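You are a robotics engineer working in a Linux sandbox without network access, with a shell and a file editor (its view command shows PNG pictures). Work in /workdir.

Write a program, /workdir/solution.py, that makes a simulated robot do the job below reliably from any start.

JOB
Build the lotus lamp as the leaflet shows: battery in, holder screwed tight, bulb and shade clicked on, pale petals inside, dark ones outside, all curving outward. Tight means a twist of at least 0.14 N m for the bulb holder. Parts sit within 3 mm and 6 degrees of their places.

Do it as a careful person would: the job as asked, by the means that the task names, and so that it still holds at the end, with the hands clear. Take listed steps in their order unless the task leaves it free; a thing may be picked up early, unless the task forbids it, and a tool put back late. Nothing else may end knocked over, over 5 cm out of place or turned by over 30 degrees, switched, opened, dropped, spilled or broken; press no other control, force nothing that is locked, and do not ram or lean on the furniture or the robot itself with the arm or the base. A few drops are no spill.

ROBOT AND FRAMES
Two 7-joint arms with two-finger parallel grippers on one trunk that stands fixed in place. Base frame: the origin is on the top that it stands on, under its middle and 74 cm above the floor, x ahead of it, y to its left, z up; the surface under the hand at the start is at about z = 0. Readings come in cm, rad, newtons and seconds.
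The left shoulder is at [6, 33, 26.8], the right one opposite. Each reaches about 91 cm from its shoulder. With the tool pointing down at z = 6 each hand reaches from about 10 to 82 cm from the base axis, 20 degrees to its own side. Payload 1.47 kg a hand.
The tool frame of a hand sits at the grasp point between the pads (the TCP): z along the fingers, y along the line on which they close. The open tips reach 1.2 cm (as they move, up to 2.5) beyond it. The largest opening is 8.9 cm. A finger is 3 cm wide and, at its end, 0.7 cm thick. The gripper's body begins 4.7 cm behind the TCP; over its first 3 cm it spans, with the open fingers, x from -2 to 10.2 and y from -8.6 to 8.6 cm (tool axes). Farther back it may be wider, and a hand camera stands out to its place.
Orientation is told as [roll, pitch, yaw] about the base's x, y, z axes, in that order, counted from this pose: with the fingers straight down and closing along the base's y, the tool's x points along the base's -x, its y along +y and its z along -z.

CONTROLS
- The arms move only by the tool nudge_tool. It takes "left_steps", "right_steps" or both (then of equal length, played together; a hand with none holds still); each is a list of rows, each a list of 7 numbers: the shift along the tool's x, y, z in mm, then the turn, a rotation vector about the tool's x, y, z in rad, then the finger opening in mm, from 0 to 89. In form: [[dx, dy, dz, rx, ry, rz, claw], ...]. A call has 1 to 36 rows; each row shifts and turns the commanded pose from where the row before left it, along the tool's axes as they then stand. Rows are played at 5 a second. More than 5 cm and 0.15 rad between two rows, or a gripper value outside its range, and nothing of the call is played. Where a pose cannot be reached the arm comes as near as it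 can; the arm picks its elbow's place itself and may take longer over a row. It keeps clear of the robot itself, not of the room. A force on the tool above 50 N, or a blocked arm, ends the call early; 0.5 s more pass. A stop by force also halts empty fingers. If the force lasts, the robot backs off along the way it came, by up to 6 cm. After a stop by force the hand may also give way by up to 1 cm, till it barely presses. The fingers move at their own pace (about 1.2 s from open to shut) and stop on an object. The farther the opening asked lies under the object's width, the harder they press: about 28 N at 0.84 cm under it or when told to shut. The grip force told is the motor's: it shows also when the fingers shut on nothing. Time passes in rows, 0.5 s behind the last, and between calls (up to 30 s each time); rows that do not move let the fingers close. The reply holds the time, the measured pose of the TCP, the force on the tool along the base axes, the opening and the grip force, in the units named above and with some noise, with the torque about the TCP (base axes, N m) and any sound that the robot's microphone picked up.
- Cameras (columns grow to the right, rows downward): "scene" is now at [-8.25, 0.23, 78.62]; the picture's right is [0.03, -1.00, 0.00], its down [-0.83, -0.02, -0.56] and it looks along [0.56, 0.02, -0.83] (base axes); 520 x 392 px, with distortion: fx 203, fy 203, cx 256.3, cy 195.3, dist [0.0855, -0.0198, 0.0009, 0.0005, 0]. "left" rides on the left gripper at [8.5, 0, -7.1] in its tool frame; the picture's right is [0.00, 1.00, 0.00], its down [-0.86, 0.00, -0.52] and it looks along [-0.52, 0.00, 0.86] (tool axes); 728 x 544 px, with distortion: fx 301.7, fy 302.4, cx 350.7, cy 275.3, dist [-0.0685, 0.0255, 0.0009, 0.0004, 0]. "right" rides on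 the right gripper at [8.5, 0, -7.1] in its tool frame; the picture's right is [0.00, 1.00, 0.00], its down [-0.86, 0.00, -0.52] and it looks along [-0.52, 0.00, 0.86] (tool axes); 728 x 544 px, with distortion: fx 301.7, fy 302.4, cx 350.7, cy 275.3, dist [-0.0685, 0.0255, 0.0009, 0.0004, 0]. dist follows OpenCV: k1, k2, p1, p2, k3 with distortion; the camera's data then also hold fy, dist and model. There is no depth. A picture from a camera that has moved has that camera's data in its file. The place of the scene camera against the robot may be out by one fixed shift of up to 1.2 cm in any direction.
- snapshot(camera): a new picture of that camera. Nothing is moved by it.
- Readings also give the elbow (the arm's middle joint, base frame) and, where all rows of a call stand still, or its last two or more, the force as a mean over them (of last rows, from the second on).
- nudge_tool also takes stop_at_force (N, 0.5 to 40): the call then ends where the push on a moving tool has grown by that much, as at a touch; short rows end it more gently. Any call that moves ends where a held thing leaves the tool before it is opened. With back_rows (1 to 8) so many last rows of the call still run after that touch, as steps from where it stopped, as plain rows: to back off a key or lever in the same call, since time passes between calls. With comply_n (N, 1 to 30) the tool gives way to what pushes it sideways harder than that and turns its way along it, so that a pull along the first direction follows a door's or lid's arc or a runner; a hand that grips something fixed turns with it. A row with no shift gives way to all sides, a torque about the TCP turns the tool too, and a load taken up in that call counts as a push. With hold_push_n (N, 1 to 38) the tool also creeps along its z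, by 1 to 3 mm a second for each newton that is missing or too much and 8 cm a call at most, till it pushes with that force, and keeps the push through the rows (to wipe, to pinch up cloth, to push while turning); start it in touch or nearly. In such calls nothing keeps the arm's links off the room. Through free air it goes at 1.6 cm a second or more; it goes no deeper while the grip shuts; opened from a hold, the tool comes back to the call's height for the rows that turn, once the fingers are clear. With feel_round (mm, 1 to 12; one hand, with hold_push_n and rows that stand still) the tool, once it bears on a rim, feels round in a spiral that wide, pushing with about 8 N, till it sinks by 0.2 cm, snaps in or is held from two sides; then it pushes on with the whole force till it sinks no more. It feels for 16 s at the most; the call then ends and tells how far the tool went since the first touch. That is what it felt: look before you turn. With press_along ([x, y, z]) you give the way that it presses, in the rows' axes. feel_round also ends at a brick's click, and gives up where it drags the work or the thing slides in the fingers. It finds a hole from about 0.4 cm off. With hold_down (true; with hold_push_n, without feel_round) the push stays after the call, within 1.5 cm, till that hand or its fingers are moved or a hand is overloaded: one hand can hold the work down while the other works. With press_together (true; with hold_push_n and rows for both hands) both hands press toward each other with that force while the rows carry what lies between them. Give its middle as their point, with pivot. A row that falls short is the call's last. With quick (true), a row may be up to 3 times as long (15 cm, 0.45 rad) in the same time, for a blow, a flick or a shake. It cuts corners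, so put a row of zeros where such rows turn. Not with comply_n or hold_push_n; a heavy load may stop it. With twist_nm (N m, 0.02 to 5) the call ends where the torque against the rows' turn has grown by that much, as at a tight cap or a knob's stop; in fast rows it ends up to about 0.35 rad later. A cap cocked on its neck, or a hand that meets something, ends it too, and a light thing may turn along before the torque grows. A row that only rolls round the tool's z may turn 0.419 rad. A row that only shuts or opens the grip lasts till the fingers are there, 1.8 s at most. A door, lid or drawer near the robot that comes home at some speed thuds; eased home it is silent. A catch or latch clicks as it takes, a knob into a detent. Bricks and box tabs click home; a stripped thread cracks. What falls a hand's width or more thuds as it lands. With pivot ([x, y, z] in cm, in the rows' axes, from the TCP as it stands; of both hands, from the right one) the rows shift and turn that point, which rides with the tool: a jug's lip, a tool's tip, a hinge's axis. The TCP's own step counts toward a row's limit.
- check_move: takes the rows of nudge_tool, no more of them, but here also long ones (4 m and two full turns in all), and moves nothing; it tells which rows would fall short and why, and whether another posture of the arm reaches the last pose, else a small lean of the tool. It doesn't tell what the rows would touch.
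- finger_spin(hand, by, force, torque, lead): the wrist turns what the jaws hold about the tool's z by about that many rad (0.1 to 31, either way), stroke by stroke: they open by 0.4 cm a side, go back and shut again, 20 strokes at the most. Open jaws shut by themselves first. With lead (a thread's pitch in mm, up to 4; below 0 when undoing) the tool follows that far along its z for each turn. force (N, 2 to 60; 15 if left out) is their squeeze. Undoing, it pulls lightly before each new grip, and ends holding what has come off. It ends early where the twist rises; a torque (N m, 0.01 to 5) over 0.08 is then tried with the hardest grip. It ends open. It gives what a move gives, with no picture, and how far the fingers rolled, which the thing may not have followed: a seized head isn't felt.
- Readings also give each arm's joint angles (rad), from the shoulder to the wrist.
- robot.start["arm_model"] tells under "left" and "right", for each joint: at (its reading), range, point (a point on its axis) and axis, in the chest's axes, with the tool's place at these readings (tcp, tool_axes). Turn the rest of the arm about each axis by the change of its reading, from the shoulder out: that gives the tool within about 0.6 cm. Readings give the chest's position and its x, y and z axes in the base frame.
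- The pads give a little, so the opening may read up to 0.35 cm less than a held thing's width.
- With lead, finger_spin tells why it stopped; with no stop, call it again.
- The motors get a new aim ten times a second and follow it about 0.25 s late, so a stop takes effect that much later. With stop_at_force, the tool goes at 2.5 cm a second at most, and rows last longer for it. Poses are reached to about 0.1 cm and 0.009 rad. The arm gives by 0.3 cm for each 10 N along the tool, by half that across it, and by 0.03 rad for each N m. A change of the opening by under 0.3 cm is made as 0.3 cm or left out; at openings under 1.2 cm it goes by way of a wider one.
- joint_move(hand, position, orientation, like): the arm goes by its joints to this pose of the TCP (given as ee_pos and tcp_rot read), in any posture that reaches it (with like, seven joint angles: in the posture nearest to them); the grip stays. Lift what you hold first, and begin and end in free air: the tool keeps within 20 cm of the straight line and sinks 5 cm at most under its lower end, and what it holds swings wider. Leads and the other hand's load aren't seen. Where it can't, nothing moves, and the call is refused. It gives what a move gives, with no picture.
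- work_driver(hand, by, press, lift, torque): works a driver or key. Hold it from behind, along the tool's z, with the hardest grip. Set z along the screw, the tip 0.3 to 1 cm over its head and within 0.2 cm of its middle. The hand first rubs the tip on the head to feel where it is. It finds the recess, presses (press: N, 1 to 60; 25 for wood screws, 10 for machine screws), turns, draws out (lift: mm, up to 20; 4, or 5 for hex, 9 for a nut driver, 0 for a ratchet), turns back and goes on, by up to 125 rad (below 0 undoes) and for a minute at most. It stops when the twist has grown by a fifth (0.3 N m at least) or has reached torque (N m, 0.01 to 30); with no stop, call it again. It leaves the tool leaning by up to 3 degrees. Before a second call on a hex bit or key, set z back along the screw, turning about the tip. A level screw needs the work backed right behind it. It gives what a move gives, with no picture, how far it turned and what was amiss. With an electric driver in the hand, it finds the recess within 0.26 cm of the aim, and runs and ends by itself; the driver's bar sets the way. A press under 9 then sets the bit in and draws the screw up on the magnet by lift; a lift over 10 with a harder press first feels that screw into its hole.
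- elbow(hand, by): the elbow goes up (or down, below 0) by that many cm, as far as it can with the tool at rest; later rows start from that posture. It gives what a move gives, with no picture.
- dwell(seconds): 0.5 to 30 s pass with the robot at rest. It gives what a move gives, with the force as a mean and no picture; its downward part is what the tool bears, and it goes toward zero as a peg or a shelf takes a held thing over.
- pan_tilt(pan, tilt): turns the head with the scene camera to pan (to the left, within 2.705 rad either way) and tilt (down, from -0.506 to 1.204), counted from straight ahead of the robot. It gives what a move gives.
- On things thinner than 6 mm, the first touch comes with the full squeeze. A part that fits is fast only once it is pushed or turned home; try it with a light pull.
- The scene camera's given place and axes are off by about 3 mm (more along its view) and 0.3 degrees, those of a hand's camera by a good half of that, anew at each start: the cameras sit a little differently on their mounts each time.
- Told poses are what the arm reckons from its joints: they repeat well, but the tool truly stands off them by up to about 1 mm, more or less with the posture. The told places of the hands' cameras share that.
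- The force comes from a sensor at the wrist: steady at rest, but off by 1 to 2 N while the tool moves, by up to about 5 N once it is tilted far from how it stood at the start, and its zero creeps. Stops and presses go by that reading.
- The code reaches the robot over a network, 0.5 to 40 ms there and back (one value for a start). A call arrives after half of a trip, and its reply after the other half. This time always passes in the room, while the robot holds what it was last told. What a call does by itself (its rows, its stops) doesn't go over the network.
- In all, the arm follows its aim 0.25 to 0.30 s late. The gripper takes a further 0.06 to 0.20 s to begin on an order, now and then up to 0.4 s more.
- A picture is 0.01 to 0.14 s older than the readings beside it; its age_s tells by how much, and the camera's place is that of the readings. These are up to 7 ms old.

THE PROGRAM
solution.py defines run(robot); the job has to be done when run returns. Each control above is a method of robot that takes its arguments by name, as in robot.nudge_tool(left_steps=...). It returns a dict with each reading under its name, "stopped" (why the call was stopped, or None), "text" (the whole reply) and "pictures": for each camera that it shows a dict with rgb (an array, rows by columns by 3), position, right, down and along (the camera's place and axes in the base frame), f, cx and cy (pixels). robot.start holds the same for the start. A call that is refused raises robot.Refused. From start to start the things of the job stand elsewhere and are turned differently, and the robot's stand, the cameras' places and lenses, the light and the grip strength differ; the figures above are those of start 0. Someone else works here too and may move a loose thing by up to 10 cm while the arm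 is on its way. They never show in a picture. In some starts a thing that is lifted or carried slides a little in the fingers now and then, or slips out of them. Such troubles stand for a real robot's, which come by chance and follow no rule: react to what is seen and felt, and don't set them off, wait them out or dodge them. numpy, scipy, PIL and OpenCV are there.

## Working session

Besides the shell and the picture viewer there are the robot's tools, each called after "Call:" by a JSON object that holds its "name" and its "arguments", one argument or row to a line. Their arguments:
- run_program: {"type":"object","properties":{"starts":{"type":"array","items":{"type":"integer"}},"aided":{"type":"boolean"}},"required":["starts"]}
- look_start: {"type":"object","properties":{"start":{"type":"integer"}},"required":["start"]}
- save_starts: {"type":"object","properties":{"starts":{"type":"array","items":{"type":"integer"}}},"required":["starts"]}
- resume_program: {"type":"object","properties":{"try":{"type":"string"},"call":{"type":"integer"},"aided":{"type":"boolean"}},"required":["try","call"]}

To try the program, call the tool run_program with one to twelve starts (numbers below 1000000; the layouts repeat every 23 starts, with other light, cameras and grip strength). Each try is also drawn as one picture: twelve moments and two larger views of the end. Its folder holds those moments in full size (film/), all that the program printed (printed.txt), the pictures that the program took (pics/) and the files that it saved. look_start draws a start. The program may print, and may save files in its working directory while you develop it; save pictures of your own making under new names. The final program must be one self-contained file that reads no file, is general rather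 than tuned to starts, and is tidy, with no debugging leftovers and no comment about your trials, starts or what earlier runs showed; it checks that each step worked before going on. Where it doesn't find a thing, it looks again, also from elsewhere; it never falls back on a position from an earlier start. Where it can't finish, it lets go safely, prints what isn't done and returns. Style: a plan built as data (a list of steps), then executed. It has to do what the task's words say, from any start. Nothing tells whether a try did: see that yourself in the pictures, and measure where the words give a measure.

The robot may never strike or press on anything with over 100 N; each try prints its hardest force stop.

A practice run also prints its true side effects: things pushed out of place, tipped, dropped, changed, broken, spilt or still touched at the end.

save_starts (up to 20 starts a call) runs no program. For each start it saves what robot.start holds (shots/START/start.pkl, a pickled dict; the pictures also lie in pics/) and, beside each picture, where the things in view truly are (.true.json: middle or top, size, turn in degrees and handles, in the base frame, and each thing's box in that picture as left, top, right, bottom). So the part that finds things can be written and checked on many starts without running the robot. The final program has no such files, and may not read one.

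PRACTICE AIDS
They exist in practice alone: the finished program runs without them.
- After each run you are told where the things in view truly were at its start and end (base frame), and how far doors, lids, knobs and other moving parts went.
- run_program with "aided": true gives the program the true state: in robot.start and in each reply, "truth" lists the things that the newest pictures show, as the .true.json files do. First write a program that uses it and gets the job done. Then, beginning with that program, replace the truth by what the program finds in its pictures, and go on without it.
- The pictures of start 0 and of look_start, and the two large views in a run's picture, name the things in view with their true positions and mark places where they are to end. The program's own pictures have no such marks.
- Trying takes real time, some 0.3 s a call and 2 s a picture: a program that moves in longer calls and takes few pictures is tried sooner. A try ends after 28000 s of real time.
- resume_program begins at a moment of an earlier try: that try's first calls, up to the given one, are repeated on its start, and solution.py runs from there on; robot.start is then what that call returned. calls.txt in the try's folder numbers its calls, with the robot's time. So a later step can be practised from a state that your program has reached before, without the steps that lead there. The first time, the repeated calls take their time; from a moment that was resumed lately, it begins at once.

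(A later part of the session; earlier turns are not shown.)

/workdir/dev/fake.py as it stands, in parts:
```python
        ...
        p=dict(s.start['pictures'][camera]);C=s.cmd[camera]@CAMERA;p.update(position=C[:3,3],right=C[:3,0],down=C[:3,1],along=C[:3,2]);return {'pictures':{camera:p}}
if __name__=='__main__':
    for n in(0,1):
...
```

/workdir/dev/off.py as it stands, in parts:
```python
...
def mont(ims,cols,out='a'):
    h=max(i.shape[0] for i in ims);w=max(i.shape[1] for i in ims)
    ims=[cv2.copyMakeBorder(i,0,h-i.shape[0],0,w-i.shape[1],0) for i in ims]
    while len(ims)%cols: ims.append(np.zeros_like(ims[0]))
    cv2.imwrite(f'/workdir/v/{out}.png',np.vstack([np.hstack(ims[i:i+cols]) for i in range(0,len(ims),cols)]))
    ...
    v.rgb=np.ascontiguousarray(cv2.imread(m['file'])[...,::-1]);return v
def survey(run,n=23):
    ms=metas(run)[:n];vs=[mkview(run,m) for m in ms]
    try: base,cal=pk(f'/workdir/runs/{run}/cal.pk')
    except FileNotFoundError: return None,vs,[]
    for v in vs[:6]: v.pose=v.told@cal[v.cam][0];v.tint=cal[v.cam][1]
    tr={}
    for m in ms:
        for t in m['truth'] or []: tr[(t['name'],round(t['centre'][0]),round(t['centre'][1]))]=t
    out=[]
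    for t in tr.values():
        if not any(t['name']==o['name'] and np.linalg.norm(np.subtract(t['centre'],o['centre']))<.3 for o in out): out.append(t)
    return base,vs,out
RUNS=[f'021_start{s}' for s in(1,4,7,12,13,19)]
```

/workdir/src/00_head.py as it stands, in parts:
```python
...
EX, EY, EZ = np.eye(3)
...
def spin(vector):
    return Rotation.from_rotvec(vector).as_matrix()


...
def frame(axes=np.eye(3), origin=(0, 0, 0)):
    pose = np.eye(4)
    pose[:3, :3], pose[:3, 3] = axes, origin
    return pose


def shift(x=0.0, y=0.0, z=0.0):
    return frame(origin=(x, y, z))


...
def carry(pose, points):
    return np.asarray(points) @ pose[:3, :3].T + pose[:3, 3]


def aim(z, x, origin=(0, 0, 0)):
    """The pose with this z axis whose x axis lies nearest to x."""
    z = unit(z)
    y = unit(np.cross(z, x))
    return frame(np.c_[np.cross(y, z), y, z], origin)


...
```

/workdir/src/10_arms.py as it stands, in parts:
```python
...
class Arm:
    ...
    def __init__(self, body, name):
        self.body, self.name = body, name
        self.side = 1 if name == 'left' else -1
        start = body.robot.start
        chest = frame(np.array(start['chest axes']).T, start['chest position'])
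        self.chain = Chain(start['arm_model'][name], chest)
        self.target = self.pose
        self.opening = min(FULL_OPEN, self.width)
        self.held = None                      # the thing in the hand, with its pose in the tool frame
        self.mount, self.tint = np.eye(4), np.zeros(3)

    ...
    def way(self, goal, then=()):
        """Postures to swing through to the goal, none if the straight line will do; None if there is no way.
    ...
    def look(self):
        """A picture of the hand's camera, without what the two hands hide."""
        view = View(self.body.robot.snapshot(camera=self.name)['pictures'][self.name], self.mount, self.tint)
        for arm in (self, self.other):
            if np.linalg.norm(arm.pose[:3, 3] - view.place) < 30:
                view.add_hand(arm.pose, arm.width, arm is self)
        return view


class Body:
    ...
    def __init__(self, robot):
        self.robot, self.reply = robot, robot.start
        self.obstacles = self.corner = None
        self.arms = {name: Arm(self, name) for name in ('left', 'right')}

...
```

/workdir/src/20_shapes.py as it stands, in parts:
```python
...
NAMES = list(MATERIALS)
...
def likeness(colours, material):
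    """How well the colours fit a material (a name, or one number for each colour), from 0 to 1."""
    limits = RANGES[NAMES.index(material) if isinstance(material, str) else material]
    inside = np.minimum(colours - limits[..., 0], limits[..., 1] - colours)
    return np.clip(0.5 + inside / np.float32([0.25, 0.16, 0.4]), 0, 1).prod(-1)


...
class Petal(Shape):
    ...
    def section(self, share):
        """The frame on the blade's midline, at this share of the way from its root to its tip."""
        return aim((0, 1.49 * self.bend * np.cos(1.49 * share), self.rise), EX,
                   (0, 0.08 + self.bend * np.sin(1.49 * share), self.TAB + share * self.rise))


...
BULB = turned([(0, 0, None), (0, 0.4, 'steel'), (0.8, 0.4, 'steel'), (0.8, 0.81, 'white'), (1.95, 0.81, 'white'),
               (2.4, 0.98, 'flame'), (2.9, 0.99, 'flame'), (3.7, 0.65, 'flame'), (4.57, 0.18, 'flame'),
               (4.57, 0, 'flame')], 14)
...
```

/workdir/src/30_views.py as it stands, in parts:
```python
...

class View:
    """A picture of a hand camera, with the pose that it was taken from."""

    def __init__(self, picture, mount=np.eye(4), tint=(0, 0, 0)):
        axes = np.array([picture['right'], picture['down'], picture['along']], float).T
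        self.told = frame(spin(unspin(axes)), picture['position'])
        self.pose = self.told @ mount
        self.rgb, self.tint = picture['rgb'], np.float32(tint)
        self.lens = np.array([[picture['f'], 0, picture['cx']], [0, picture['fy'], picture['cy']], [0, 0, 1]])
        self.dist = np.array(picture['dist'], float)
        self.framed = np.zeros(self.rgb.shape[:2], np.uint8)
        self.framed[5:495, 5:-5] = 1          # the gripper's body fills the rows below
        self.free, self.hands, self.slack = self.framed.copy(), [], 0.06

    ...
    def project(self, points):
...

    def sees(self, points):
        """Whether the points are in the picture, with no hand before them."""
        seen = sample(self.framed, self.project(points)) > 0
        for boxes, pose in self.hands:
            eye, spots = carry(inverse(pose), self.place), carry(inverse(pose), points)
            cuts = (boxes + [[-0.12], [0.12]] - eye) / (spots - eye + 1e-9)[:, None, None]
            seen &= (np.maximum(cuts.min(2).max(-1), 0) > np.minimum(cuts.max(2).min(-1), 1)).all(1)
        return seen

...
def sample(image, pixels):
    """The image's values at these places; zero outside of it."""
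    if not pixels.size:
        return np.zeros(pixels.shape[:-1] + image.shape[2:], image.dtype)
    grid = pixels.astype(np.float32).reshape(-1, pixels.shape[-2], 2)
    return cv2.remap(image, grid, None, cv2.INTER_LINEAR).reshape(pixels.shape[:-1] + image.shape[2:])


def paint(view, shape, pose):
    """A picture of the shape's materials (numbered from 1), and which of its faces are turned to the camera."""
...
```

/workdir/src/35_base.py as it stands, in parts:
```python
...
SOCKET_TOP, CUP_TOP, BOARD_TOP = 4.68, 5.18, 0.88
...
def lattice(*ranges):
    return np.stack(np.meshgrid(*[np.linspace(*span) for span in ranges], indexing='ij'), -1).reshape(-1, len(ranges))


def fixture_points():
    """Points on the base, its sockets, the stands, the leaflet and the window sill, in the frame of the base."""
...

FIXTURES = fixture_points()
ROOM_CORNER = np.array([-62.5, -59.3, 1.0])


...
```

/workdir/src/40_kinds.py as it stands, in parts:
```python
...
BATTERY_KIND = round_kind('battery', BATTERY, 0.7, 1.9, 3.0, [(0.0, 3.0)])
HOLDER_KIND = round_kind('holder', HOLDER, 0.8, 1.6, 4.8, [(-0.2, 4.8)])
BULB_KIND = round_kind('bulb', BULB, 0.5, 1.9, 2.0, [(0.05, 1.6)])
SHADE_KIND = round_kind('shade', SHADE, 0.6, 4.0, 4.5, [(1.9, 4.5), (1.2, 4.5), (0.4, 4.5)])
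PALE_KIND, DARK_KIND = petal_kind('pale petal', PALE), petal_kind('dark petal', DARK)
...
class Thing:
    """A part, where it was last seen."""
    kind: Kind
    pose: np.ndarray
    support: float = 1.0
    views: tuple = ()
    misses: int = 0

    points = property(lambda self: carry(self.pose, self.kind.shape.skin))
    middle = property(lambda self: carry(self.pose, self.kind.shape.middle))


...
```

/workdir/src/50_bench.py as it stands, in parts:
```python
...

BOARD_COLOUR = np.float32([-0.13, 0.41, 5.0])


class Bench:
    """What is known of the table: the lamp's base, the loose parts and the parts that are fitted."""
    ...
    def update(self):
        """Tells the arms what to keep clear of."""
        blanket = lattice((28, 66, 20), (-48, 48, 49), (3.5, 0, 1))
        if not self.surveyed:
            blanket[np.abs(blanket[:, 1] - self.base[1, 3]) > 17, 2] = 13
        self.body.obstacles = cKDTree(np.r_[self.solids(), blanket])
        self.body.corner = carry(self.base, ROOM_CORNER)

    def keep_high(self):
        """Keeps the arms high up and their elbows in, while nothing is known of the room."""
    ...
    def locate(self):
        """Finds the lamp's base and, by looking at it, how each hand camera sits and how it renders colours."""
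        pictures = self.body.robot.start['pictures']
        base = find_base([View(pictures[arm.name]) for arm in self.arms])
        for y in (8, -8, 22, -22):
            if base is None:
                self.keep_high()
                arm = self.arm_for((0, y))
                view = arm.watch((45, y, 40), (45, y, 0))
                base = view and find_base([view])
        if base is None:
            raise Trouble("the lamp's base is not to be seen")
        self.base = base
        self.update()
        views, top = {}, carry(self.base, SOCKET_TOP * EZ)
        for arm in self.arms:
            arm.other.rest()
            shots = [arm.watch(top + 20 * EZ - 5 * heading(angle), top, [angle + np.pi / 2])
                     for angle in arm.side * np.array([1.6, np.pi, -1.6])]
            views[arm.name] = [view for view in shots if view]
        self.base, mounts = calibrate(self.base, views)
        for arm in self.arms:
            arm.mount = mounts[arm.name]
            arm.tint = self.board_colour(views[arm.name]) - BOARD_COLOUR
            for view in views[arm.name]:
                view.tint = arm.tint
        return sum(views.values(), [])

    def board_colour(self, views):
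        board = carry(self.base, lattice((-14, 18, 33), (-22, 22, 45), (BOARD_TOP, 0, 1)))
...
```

View /workdir/v/a.png

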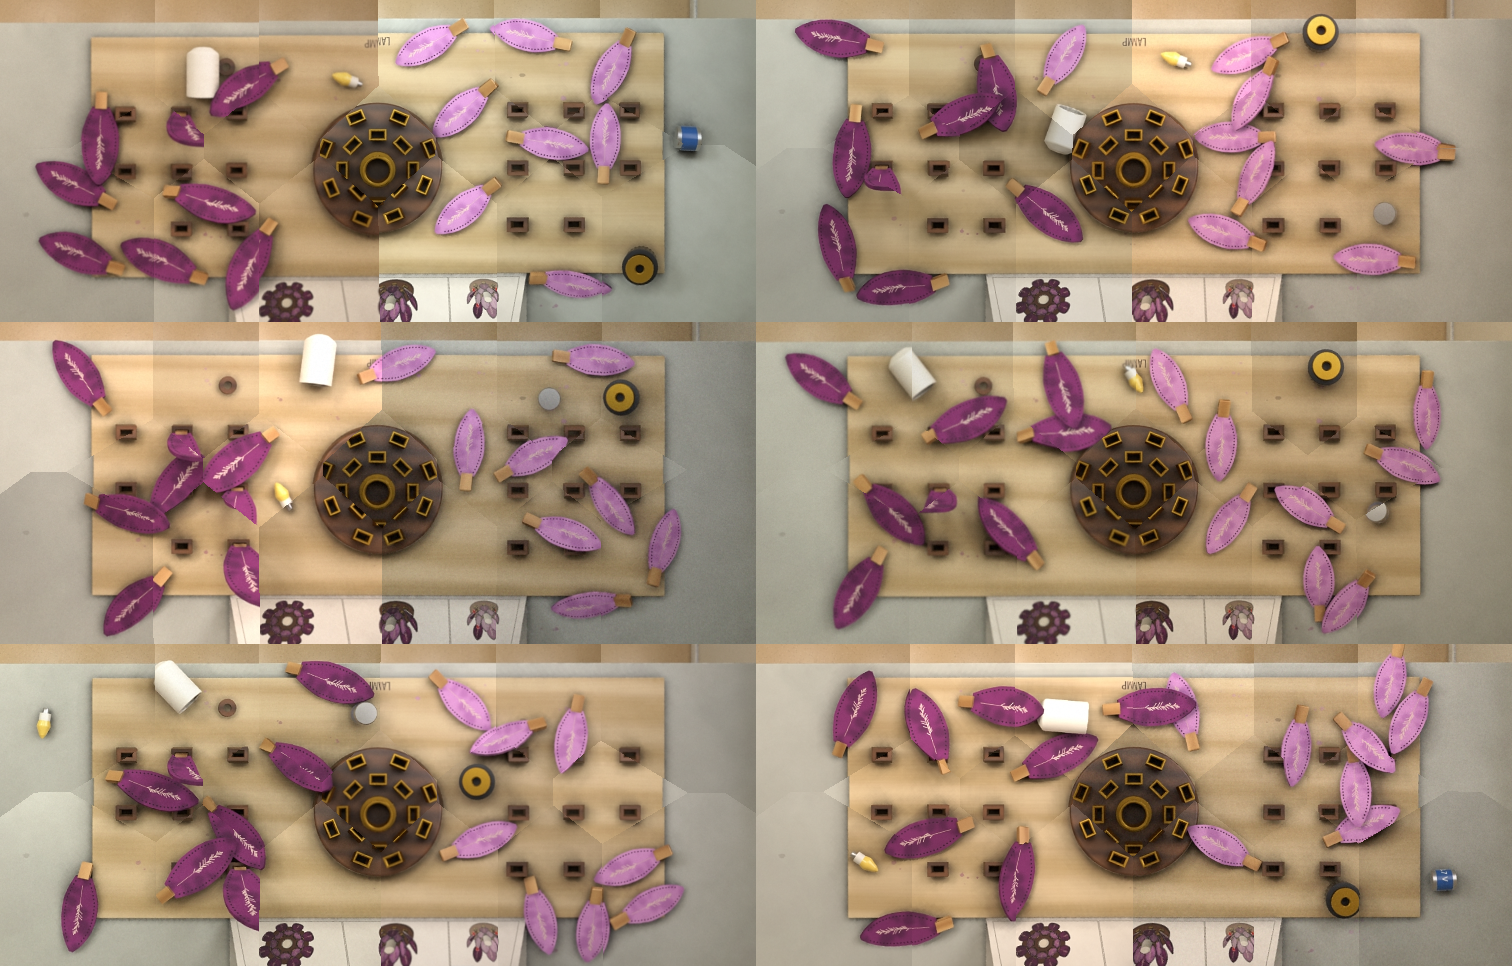

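```bash
cd /workdir && python3 - <<'EOF'
s=open('src/30_views.py').read()
s=s.replace("def __init__(self, picture, mount=np.eye(4), tint=(0, 0, 0)):","def __init__(self, picture, mount=np.eye(4)):")
s=s.replace("self.rgb, self.tint = picture['rgb'], np.float32(tint)","self.rgb, self.tint = picture['rgb'], np.zeros(3, np.float32)")
s=s.replace('''    def sees(self, points):''','''    def balance(self, board):
        """Takes out the picture's exposure and colour cast, judged by these points on the wooden board."""
        pixels = self.project(board)
        self.tint = np.zeros(3, np.float32)
        colours = self.colours(pixels)
        wood = (sample(self.free, pixels) > 0) & (np.abs(colours - WOOD) < (0.2, 0.22, 0.9)).all(1)
        nearest = np.argsort(np.linalg.norm(board[wood] - self.place, axis=1))[:500]
        if len(nearest) > 40:
            self.tint = np.median(colours[wood][nearest], 0) - WOOD

    def sees(self, points):''')
s=s.replace('''class View:''','''WOOD = np.float32([-0.13, 0.43, 5.0])


class View:''')
open('src/30_views.py','w').write(s)
s=open('src/10_arms.py').read()
s=s.replace("self.mount, self.tint = np.eye(4), np.zeros(3)","self.mount = np.eye(4)").replace("self.mount, self.tint)","self.mount)")
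s=s.replace("arm is self)\n        return view","arm is self)\n        view.balance(self.body.board)\n        return view")
s=s.replace("self.obstacles = self.corner = None","self.obstacles, self.corner, self.board = None, None, np.zeros((0, 3))")
open('src/10_arms.py','w').write(s)
s=open('src/50_bench.py').read()
s=s.replace("BOARD_COLOUR = np.float32([-0.13, 0.41, 5.0])\n\n\n","")
s=s[:s.index("            arm.tint = self.board_colour")]+"        return sum(views.values(), [])\n\n"+s[s.index("    def survey"):]
s=s.replace("ROOM_CORNER)\n","ROOM_CORNER)\n        self.body.board = carry(self.base, BOARD)\n")
open('src/50_bench.py','w').write(s)
s=open('src/35_base.py').read()
s=s.replace("FIXTURES = fixture_points()\n","FIXTURES = fixture_points()\nBOARD = np.array([spot for spot in lattice((-14, 19, 23), (-40, 40, 54), (BOARD_TOP, 0, 1)) if np.hypot(*spot[:2]) > 12])\n")
open('src/35_base.py','w').write(s)
s=open('dev/off.py').read()
s=s.replace(";v.tint=cal[v.cam][1]","\n    for v in vs: v.balance(carry(base,BOARD))")
open('dev/off.py','w').write(s)
EOF
cat > src/45_find.py <<'EOF'
# ---------------------------------------------------------------------------- finding parts

CHANNELS = NAMES + ['vein']


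class Volume:
    """For each small cell of a block of space, how much it looks like each material in the views."""

    CELL = 0.34

    def __init__(self, views, low, high):
        self.low, self.size = np.r_[low, 0], np.r_[np.ceil(np.subtract(high, low) / self.CELL), 23].astype(int)
        total = np.zeros((*self.size, len(CHANNELS) + 1), np.float32)
        for view in views:
            maps = self.maps(view)
            first, last = (np.clip((view.place[:2] + span - low) / self.CELL, 0, self.size[:2]).astype(int)
                           for span in (-27, 27))
            if (last > first).all():
                cells = np.stack(np.mgrid[first[0]:last[0], first[1]:last[1], :1], -1)[:, :, 0] * self.CELL + self.low
                weight = np.float32(np.linalg.norm(cells - view.place, axis=-1, keepdims=True) / 30) ** -4
                for k in range(self.size[2]):
                    pixels = view.project(cells + k * self.CELL * EZ)
                    values = np.concatenate([sample(part, pixels) for part in maps], -1)
                    total[first[0]:last[0], first[1]:last[1], k] += weight * values
        self.cover = total[:, :, 6, -1] / 255
        self.cells = np.zeros((*self.size, len(CHANNELS)), np.uint8)
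        for k in range(self.size[2]):
            self.cells[:, :, k] = 255 * total[:, :, k, :-1] / np.maximum(total[:, :, k, -1:], 60)

    @staticmethod
    def maps(view):
        """The view's likeness to each channel, and where it is free, in stacks of at most four."""
        colours = view.colours()
        purple = cv2.GaussianBlur(colours[..., 0], (0, 0), 0.8)
        size = int(1.4 * view.lens[0, 0] / max(view.place[2], 12)) | 1
        filled = cv2.morphologyEx(purple, cv2.MORPH_CLOSE, cv2.getStructuringElement(cv2.MORPH_ELLIPSE, (size, size)))
        vein = np.clip(2.5 * (filled - purple) / np.maximum(filled, 0.3) - 0.15, 0, 1) * (filled > 0.35) * (purple > -0.05)
        layers = [likeness(colours, name) for name in NAMES] + [vein, np.ones_like(vein)]
        layers = [np.uint8(255 * layer * view.free) for layer in layers]
        return [np.dstack(layers[i:i + 4]) for i in range(0, len(layers), 4)]

    def score(self, pattern, axes, origins):
        """How well the pattern fits, for turns and places that broadcast against each other."""
        offsets = (axes @ pattern.points.T).swapaxes(-1, -2)
        index = np.float32((origins - self.low) / self.CELL + 0.5)[..., None, :] + np.float32(offsets / self.CELL)
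        index = np.clip(index.astype(np.int32), 0, self.size - 1)
        return self.cells[index[..., 0], index[..., 1], index[..., 2], pattern.channels] @ pattern.weights / 255


class Pattern:
    """What a kind of part looks like in a volume when it rests in a certain way.

    Each group is a channel, a weight and points in the part's frame.
    """

    def __init__(self, kind, axes, centre, groups, tilts):
        self.kind, self.rest, self.tilts = kind, frame(axes) @ shift(*-centre), tilts
        self.points = carry(self.rest, np.concatenate([points for *_, points in groups]))
        self.channels = np.concatenate([[CHANNELS.index(name)] * len(points) for name, _, points in groups])
        self.weights = np.float32(np.concatenate([[weight / len(points)] * len(points) for _, weight, points in groups]))
        self.height = -carry(self.rest, kind.shape.points)[:, 2].min()
        self.yaws = np.arange(0, 6.28, 0.175) if any(tilts) else np.zeros(1)

    def seeds(self, volume, count):
        """The best distinct poses on a coarse grid."""
        key = ndimage.maximum_filter(volume.cells[..., self.channels[0]].max(2), 5 - 4 * self.kind.is_petal)
        spots = 2 * volume.CELL * np.argwhere(key[::2, ::2] > 90) + volume.low[:2]
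        if not len(spots):
            return []
        origins = np.concatenate([np.c_[spots, np.full(len(spots), self.height + z)] for z in (0.2, 0.9, 1.7, 2.6)])
        turns = spin(self.yaws[:, None] * EZ)
        scores = np.array([volume.score(self, axes, origins) for axes in turns])
        poses = []
        while len(poses) < count and scores.max() > 0.3:
            i, j = np.unravel_index(scores.argmax(), scores.shape)
            poses.append(frame(turns[i], origins[j]))
            near = np.linalg.norm((origins - origins[j])[:, :2], axis=1) < 2.2
            scores[np.ix_(np.cos(self.yaws - self.yaws[i]) > 0.8, near)] = 0
        return poses

    def climb(self, volume, pose, chance):
        """Improves a seed by drawing poses about it and moving toward the best of them."""
        spread = np.array([0.35, 0.35, 0.5, *self.tilts, 0.09 * any(self.tilts)])
        mean, sigma = np.zeros(6), spread
        for _ in range(9):
            draws = mean + sigma * chance.standard_normal((160, 6))
            scores = volume.score(self, pose[:3, :3] @ spin(draws[:, 3:]), pose[:3, 3] + draws[:, :3])
            best = np.argsort(-scores)[:20]
            mean, sigma = draws[best].mean(0), 0.45 * sigma + 0.6 * draws[best].std(0)
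        pose = frame(pose[:3, :3] @ spin(mean[3:]), pose[:3, 3] + mean[:3])
        return Thing(self.kind, pose @ self.rest, match=float(scores[best].mean()))


def petal_patterns(kind):
    shape = kind.shape

    def blade(shares, across, beyond=0.0):
        widths = shape.half_width * np.interp(shares, shape.STATIONS, shape.WIDTHS)
        return [shape.section(share)[:3, 3] + x * (width + beyond) * EX for share, width in zip(shares, widths) for x in across]

    sides = blade(np.linspace(0.06, 0.9, 11), (-0.8, 0.8)) + blade(np.linspace(0.15, 0.75, 5), (-0.5, 0.5))
    groups = [(shape.material, 0.7, sides + blade([0.96], [0])),
              (shape.material, -0.45, blade(np.linspace(0.06, 1, 11), (-1, 1), 0.4) + blade([1.06], [0])),
              ('vein', 0.5, blade(np.linspace(0.4, 0.8, 9), [0])), ('vein', -0.3, sides[22:]),
              ('tab', 0.4, lattice((-0.5, 0.5, 2), (0, 0, 1), (0.3, 2.1, 4))),
              ('tab', -0.25, np.r_[lattice((-1.25, 1.25, 2), (0, 0, 1), (0.2, 1.8, 3)), [(0, 0, -0.5)]])]
    chord = shape.section(1)[:3, 3]
    return [Pattern(kind, spin(np.pi / 2 * EY) @ aim(chord, side * EY)[:3, :3].T, shape.section(0.45)[:3, 3], groups, (0.2, 0.1))
            for side in (-1, 1)]


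def round_patterns(kind, key):
    """Patterns of a round part that lies, stands or stands on its head; key is its most telling material."""
    shape, patterns = kind.shape, []
    for tilt in (np.pi / 2,) if shape is BULB else (np.pi / 2, 0, np.pi):
        axes = spin(tilt * EY)
        up = shape.normals @ axes[2]
        rim = (np.abs(up) < 0.25) & (np.linalg.norm(shape.normals, axis=1) > 0.5)
        shown = {name: (shape.materials == NAMES.index(name)) & (up > -0.05) for name in [key] + NAMES}
        shown = {name: faces for name, faces in shown.items() if faces.any()}
        groups = []
        for name, faces in shown.items():
            groups.append((name, 1.2 / len(shown), shape.centres[faces] - 0.1 * shape.normals[faces]))
            groups.append((name, -0.8 / len(shown), (shape.centres + 0.7 * shape.normals)[rim]))
        patterns.append(Pattern(kind, axes, shape.middle, groups, (0, 0.06 * np.sin(tilt).round())))
    return patterns


PATTERNS = (petal_patterns(PALE_KIND) + petal_patterns(DARK_KIND) + round_patterns(BATTERY_KIND, 'blue')
            + round_patterns(HOLDER_KIND, 'black') + round_patterns(BULB_KIND, 'flame') + round_patterns(SHADE_KIND, 'white'))


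def best_views(views, thing, count=4):
    """The nearest views that show the thing."""
    points = thing.points[::5]
    shown = [np.mean(sample(view.free, view.project(points))) for view in views]
    order = np.argsort([np.linalg.norm(view.place - thing.middle) / (share + 1e-3) for view, share in zip(views, shown)])
    return [views[i] for i in order[:count] if shown[i] > 0.4]


def filled(shape, pose, views):
    """How much of the shape, as the views would show it, has its materials' colours."""
    fits = []
    for view in views:
        image = paint(view, shape, pose)[0][::2, ::2] * view.free[::2, ::2]
        rows, columns = np.nonzero(image)
        fits.append(likeness(view.colours(2.0 * np.c_[columns, rows]), image[rows, columns] - 1))
    fits = np.concatenate(fits + [np.zeros(20)])
    return float(fits.mean())


EOF
sed -i 's/    support: float = 1.0/    support: float = 1.0\n    match: float = 1.0/' src/40_kinds.py
cat > dev/t_find.py <<'EOF'
from off import *
def terr(th,tr):
    c=[(np.linalg.norm(th.middle-t['centre']),t) for t in tr if th.kind.name.split()[0] in t['name']]
    if not c: return ''
    d,t=min(c,key=lambda x:x[0]);return f"err {d:.2f} tilt {np.degrees(np.arccos(th.pose[2,2])):.0f}/{t.get('tilt')}" if d<2.5 else ''
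if __name__=='__main__':
  ims=[]
  for r in [RUNS[int(a)] for a in sys.argv[1:]]:
    base,vs,tr=survey(r);t=time.time();vol=Volume(vs[6:],base[:2,3]+(-23,-54),base[:2,3]+(25,54));print('vol',time.time()-t)
    rng=np.random.default_rng(0)
    for p in PATTERNS:
        t=time.time();seeds=p.seeds(vol,16 if p.kind.is_petal else 3);t1=time.time();ths=sorted([p.climb(vol,s,rng) for s in seeds],key=lambda t:-t.match)
        print(p.kind.name,len(p.points),f'{t1-t:.1f} {time.time()-t1:.1f}','; '.join(f'{th.middle} {th.match:.2f} {terr(th,tr)}' for th in ths[:10]))
    c=vol.cells[::-1,::-1,6]
    for ch in(('dark','vein','pale'),('blue','tab','brass'),('white','flame','black'),('steel','steel','steel')): ims.append(cv2.resize(c[...,[CHANNELS.index(n) for n in ch]],None,fx=2.3,fy=2.3))
  mont(ims,2)
EOF
cd dev && python3 t_find.py 4 | cut -c1-520
```

```text
vol 3.8236117362976074
pale petal 90 0.8 0.0 [ 27.64 -28.76   1.3 ] 1.47 err 0.32 tilt 111/112; [ 36.28 -34.44   1.59] 1.47 err 0.24 tilt 106/106; [ 39.76 -12.15   1.74] 1.47 err 0.43 tilt 105/106; [ 30.33 -36.45   1.25] 1.45 err 0.18 tilt 110/111; [ 55.32 -25.67   2.43] 1.45 err 0.18 tilt 92/93; [59.91 -9.73  1.73] 1.42 err 0.37 tilt 105/106; [ 28.96 -20.95   1.2 ] 1.35 err 0.26 tilt 108/78; [ 54.68 -16.5    2.27] 1.30 err 0.13 tilt 100/74; [30.91 44.9   1.02] 1.20 ; [63.35 10.09  1.09] 1.10 
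pale petal 90 0.8 0.0 [ 27.71 -28.74   1.65] 1.43 err 0.64 tilt 81/112; [ 30.3  -36.4    1.53] 1.43 err 0.40 tilt 81/111; [ 36.34 -34.43   1.95] 1.42 err 0.55 tilt 75/106; [ 39.77 -12.15   2.07] 1.42 err 0.71 tilt 74/106; [ 28.96 -20.96   1.48] 1.39 err 0.16 tilt 78/78; [ 55.33 -25.66   2.8 ] 1.39 err 0.52 tilt 60/93; [59.92 -9.73  1.92] 1.36 err 0.55 tilt 74/106; [ 54.79 -16.46   2.59] 1.35 err 0.30 tilt 73/74; [30.95 44.82  1.36] 1.23 ; [63.25 10.14  1.51] 1.12 
dark petal 90 0.2 0.1 [50.82 13.57  3.2 ] 1.18 err 0.55 tilt 95/51; [62.92  9.43  1.3 ] 1.17 err 0.38 tilt 106/62; [30.53 44.83  1.09] 1.17 ; [40.95 22.6   2.85] 1.13 err 0.32 tilt 110/64; [35.36 28.35  3.  ] 1.13 err 0.66 tilt 112/67; [47.34 34.89  2.14] 1.01 err 0.50 tilt 107/66; [34.69 29.06  2.61] 0.94 err 1.71 tilt 107/67; [51.39 14.45  2.76] 0.88 err 1.66 tilt 95/51; [46.36 31.41  2.32] 0.81 ; [62.42  7.61  1.01] 0.78 err 1.64 tilt 107/62
dark petal 90 0.3 0.1 [30.46 44.88  1.49] 1.27 ; [50.74 13.45  3.75] 1.25 err 0.29 tilt 53/51; [62.93  9.44  1.66] 1.23 err 0.38 tilt 63/62; [63.07  9.59  1.58] 1.21 err 0.53 tilt 62/62; [41.11 22.79  3.32] 1.19 err 0.49 tilt 65/64; [35.51 28.37  3.49] 1.19 err 0.62 tilt 64/67; [30.71 44.72  1.93] 1.18 ; [47.45 34.9   2.68] 1.07 err 0.49 tilt 65/66; [34.82 29.09  3.25] 0.95 err 1.54 tilt 63/67; [46.55 31.61  2.8 ] 0.85 
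battery 174 0.0 0.0 
battery 200 0.0 0.0 
battery 200 0.0 0.0 
holder 276 0.2 0.0 [ 48.21 -12.36   3.51] 0.48 ; [ 48.27 -12.37   3.48] 0.44 ; [ 47.54 -11.9    4.58] 0.42 
holder 180 0.0 0.0 [ 48.22 -12.24   3.1 ] 0.67 
holder 140 0.0 0.0 
bulb 252 0.3 0.0 [57.5  50.15  1.35] 0.62 ; [54.39 48.38  2.85] 0.61 ; [54.19 51.34  1.21] 0.56 
shade 128 2.9 0.0 [26.91 -7.04  3.71] 0.85 ; [61.74 30.98  2.93] 0.84 ; [26.56 -7.02  3.5 ] 0.81 
shade 96 0.1 0.0 [ 26.45 -16.92   1.69] 0.79 ; [60.91 30.14  2.31] 0.70 ; [27.62 -8.51  3.31] 0.63 
shade 72 0.0 0.0 [ 27.04 -16.74   3.34] 0.70 ; [62.81 31.9   2.62] 0.69 ; [27.14  4.85  3.31] 0.65 
```

View /workdir/v/a.png

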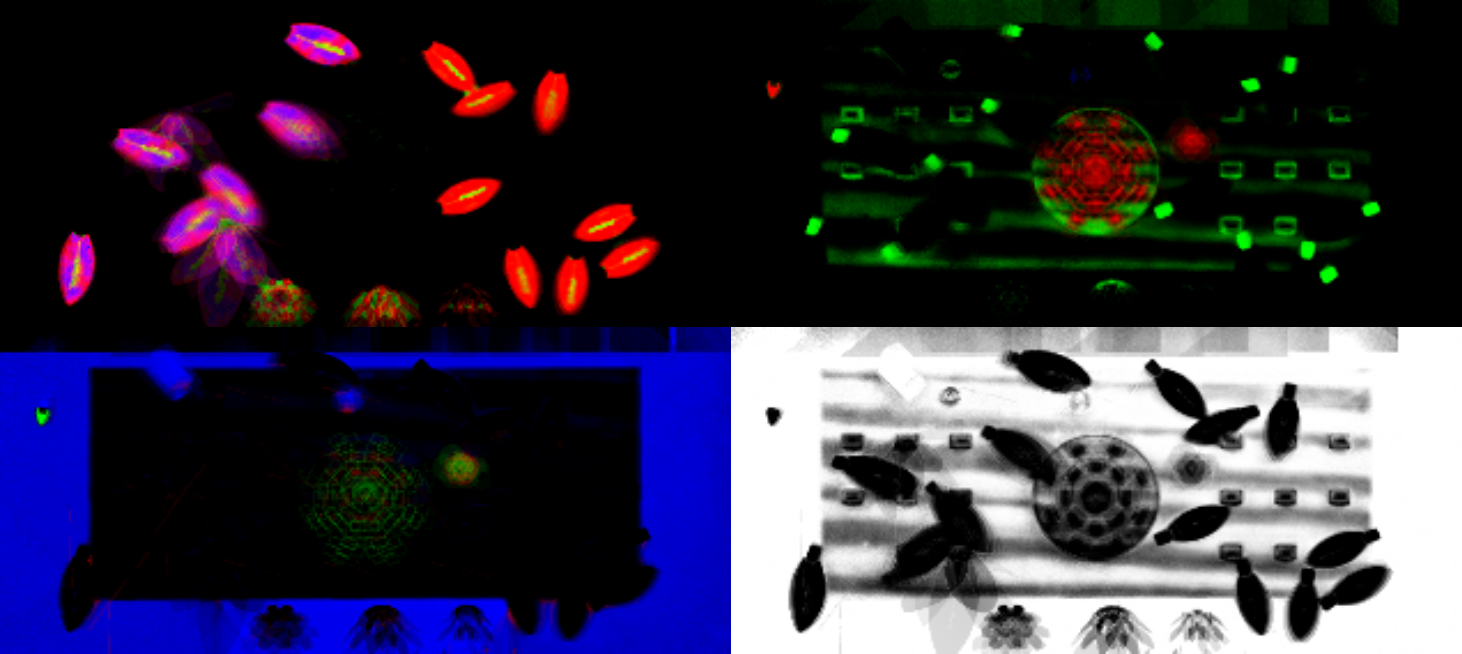

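```bash
cd /workdir && ls && wc -l src/*.py dev/*.py
```

```text
__pycache__
dev
mk.sh
mont.py
pics
runs
shots
solution.py
src
start0
tr.py
v
    90 src/00_head.py
   351 src/10_arms.py
   120 src/20_shapes.py
   186 src/30_views.py
   115 src/35_base.py
   123 src/40_kinds.py
   151 src/45_find.py
    73 src/50_bench.py
    17 dev/c1.py
    36 dev/devlib.py
    13 dev/e1.py
    27 dev/e2.py
    14 dev/e3.py
    28 dev/e4.py
    39 dev/e5.py
    25 dev/fake.py
    69 dev/lib0.py
    38 dev/m_base.py
    11 dev/m_fing.py
    12 dev/m_fix.py
    12 dev/m_lay.py
    18 dev/m_leaf.py
    18 dev/m_parts.py
    19 dev/m_parts2.py
    64 dev/m_petal.py
    31 dev/m_petal2.py
    22 dev/m_petal3.py
    15 dev/m_petal4.py
    38 dev/meas.py
    16 dev/mont.py
    81 dev/off.py
    14 dev/t_base.py
    16 dev/t_find.py
    11 dev/t_hand.py
    15 dev/t_reach.py
     3 dev/tp.py
     8 dev/v1.py
    28 dev/x1.py
     4 dev/x10.py
    42 dev/x2.py
    11 dev/x3.py
    13 dev/x4.py
    13 dev/x5.py
    36 dev/x6.py
    13 dev/x6h.py
    24 dev/x7.py
    13 dev/x8.py
     3 dev/x9.py
    59 dev/xlib.py
  2198 total
```

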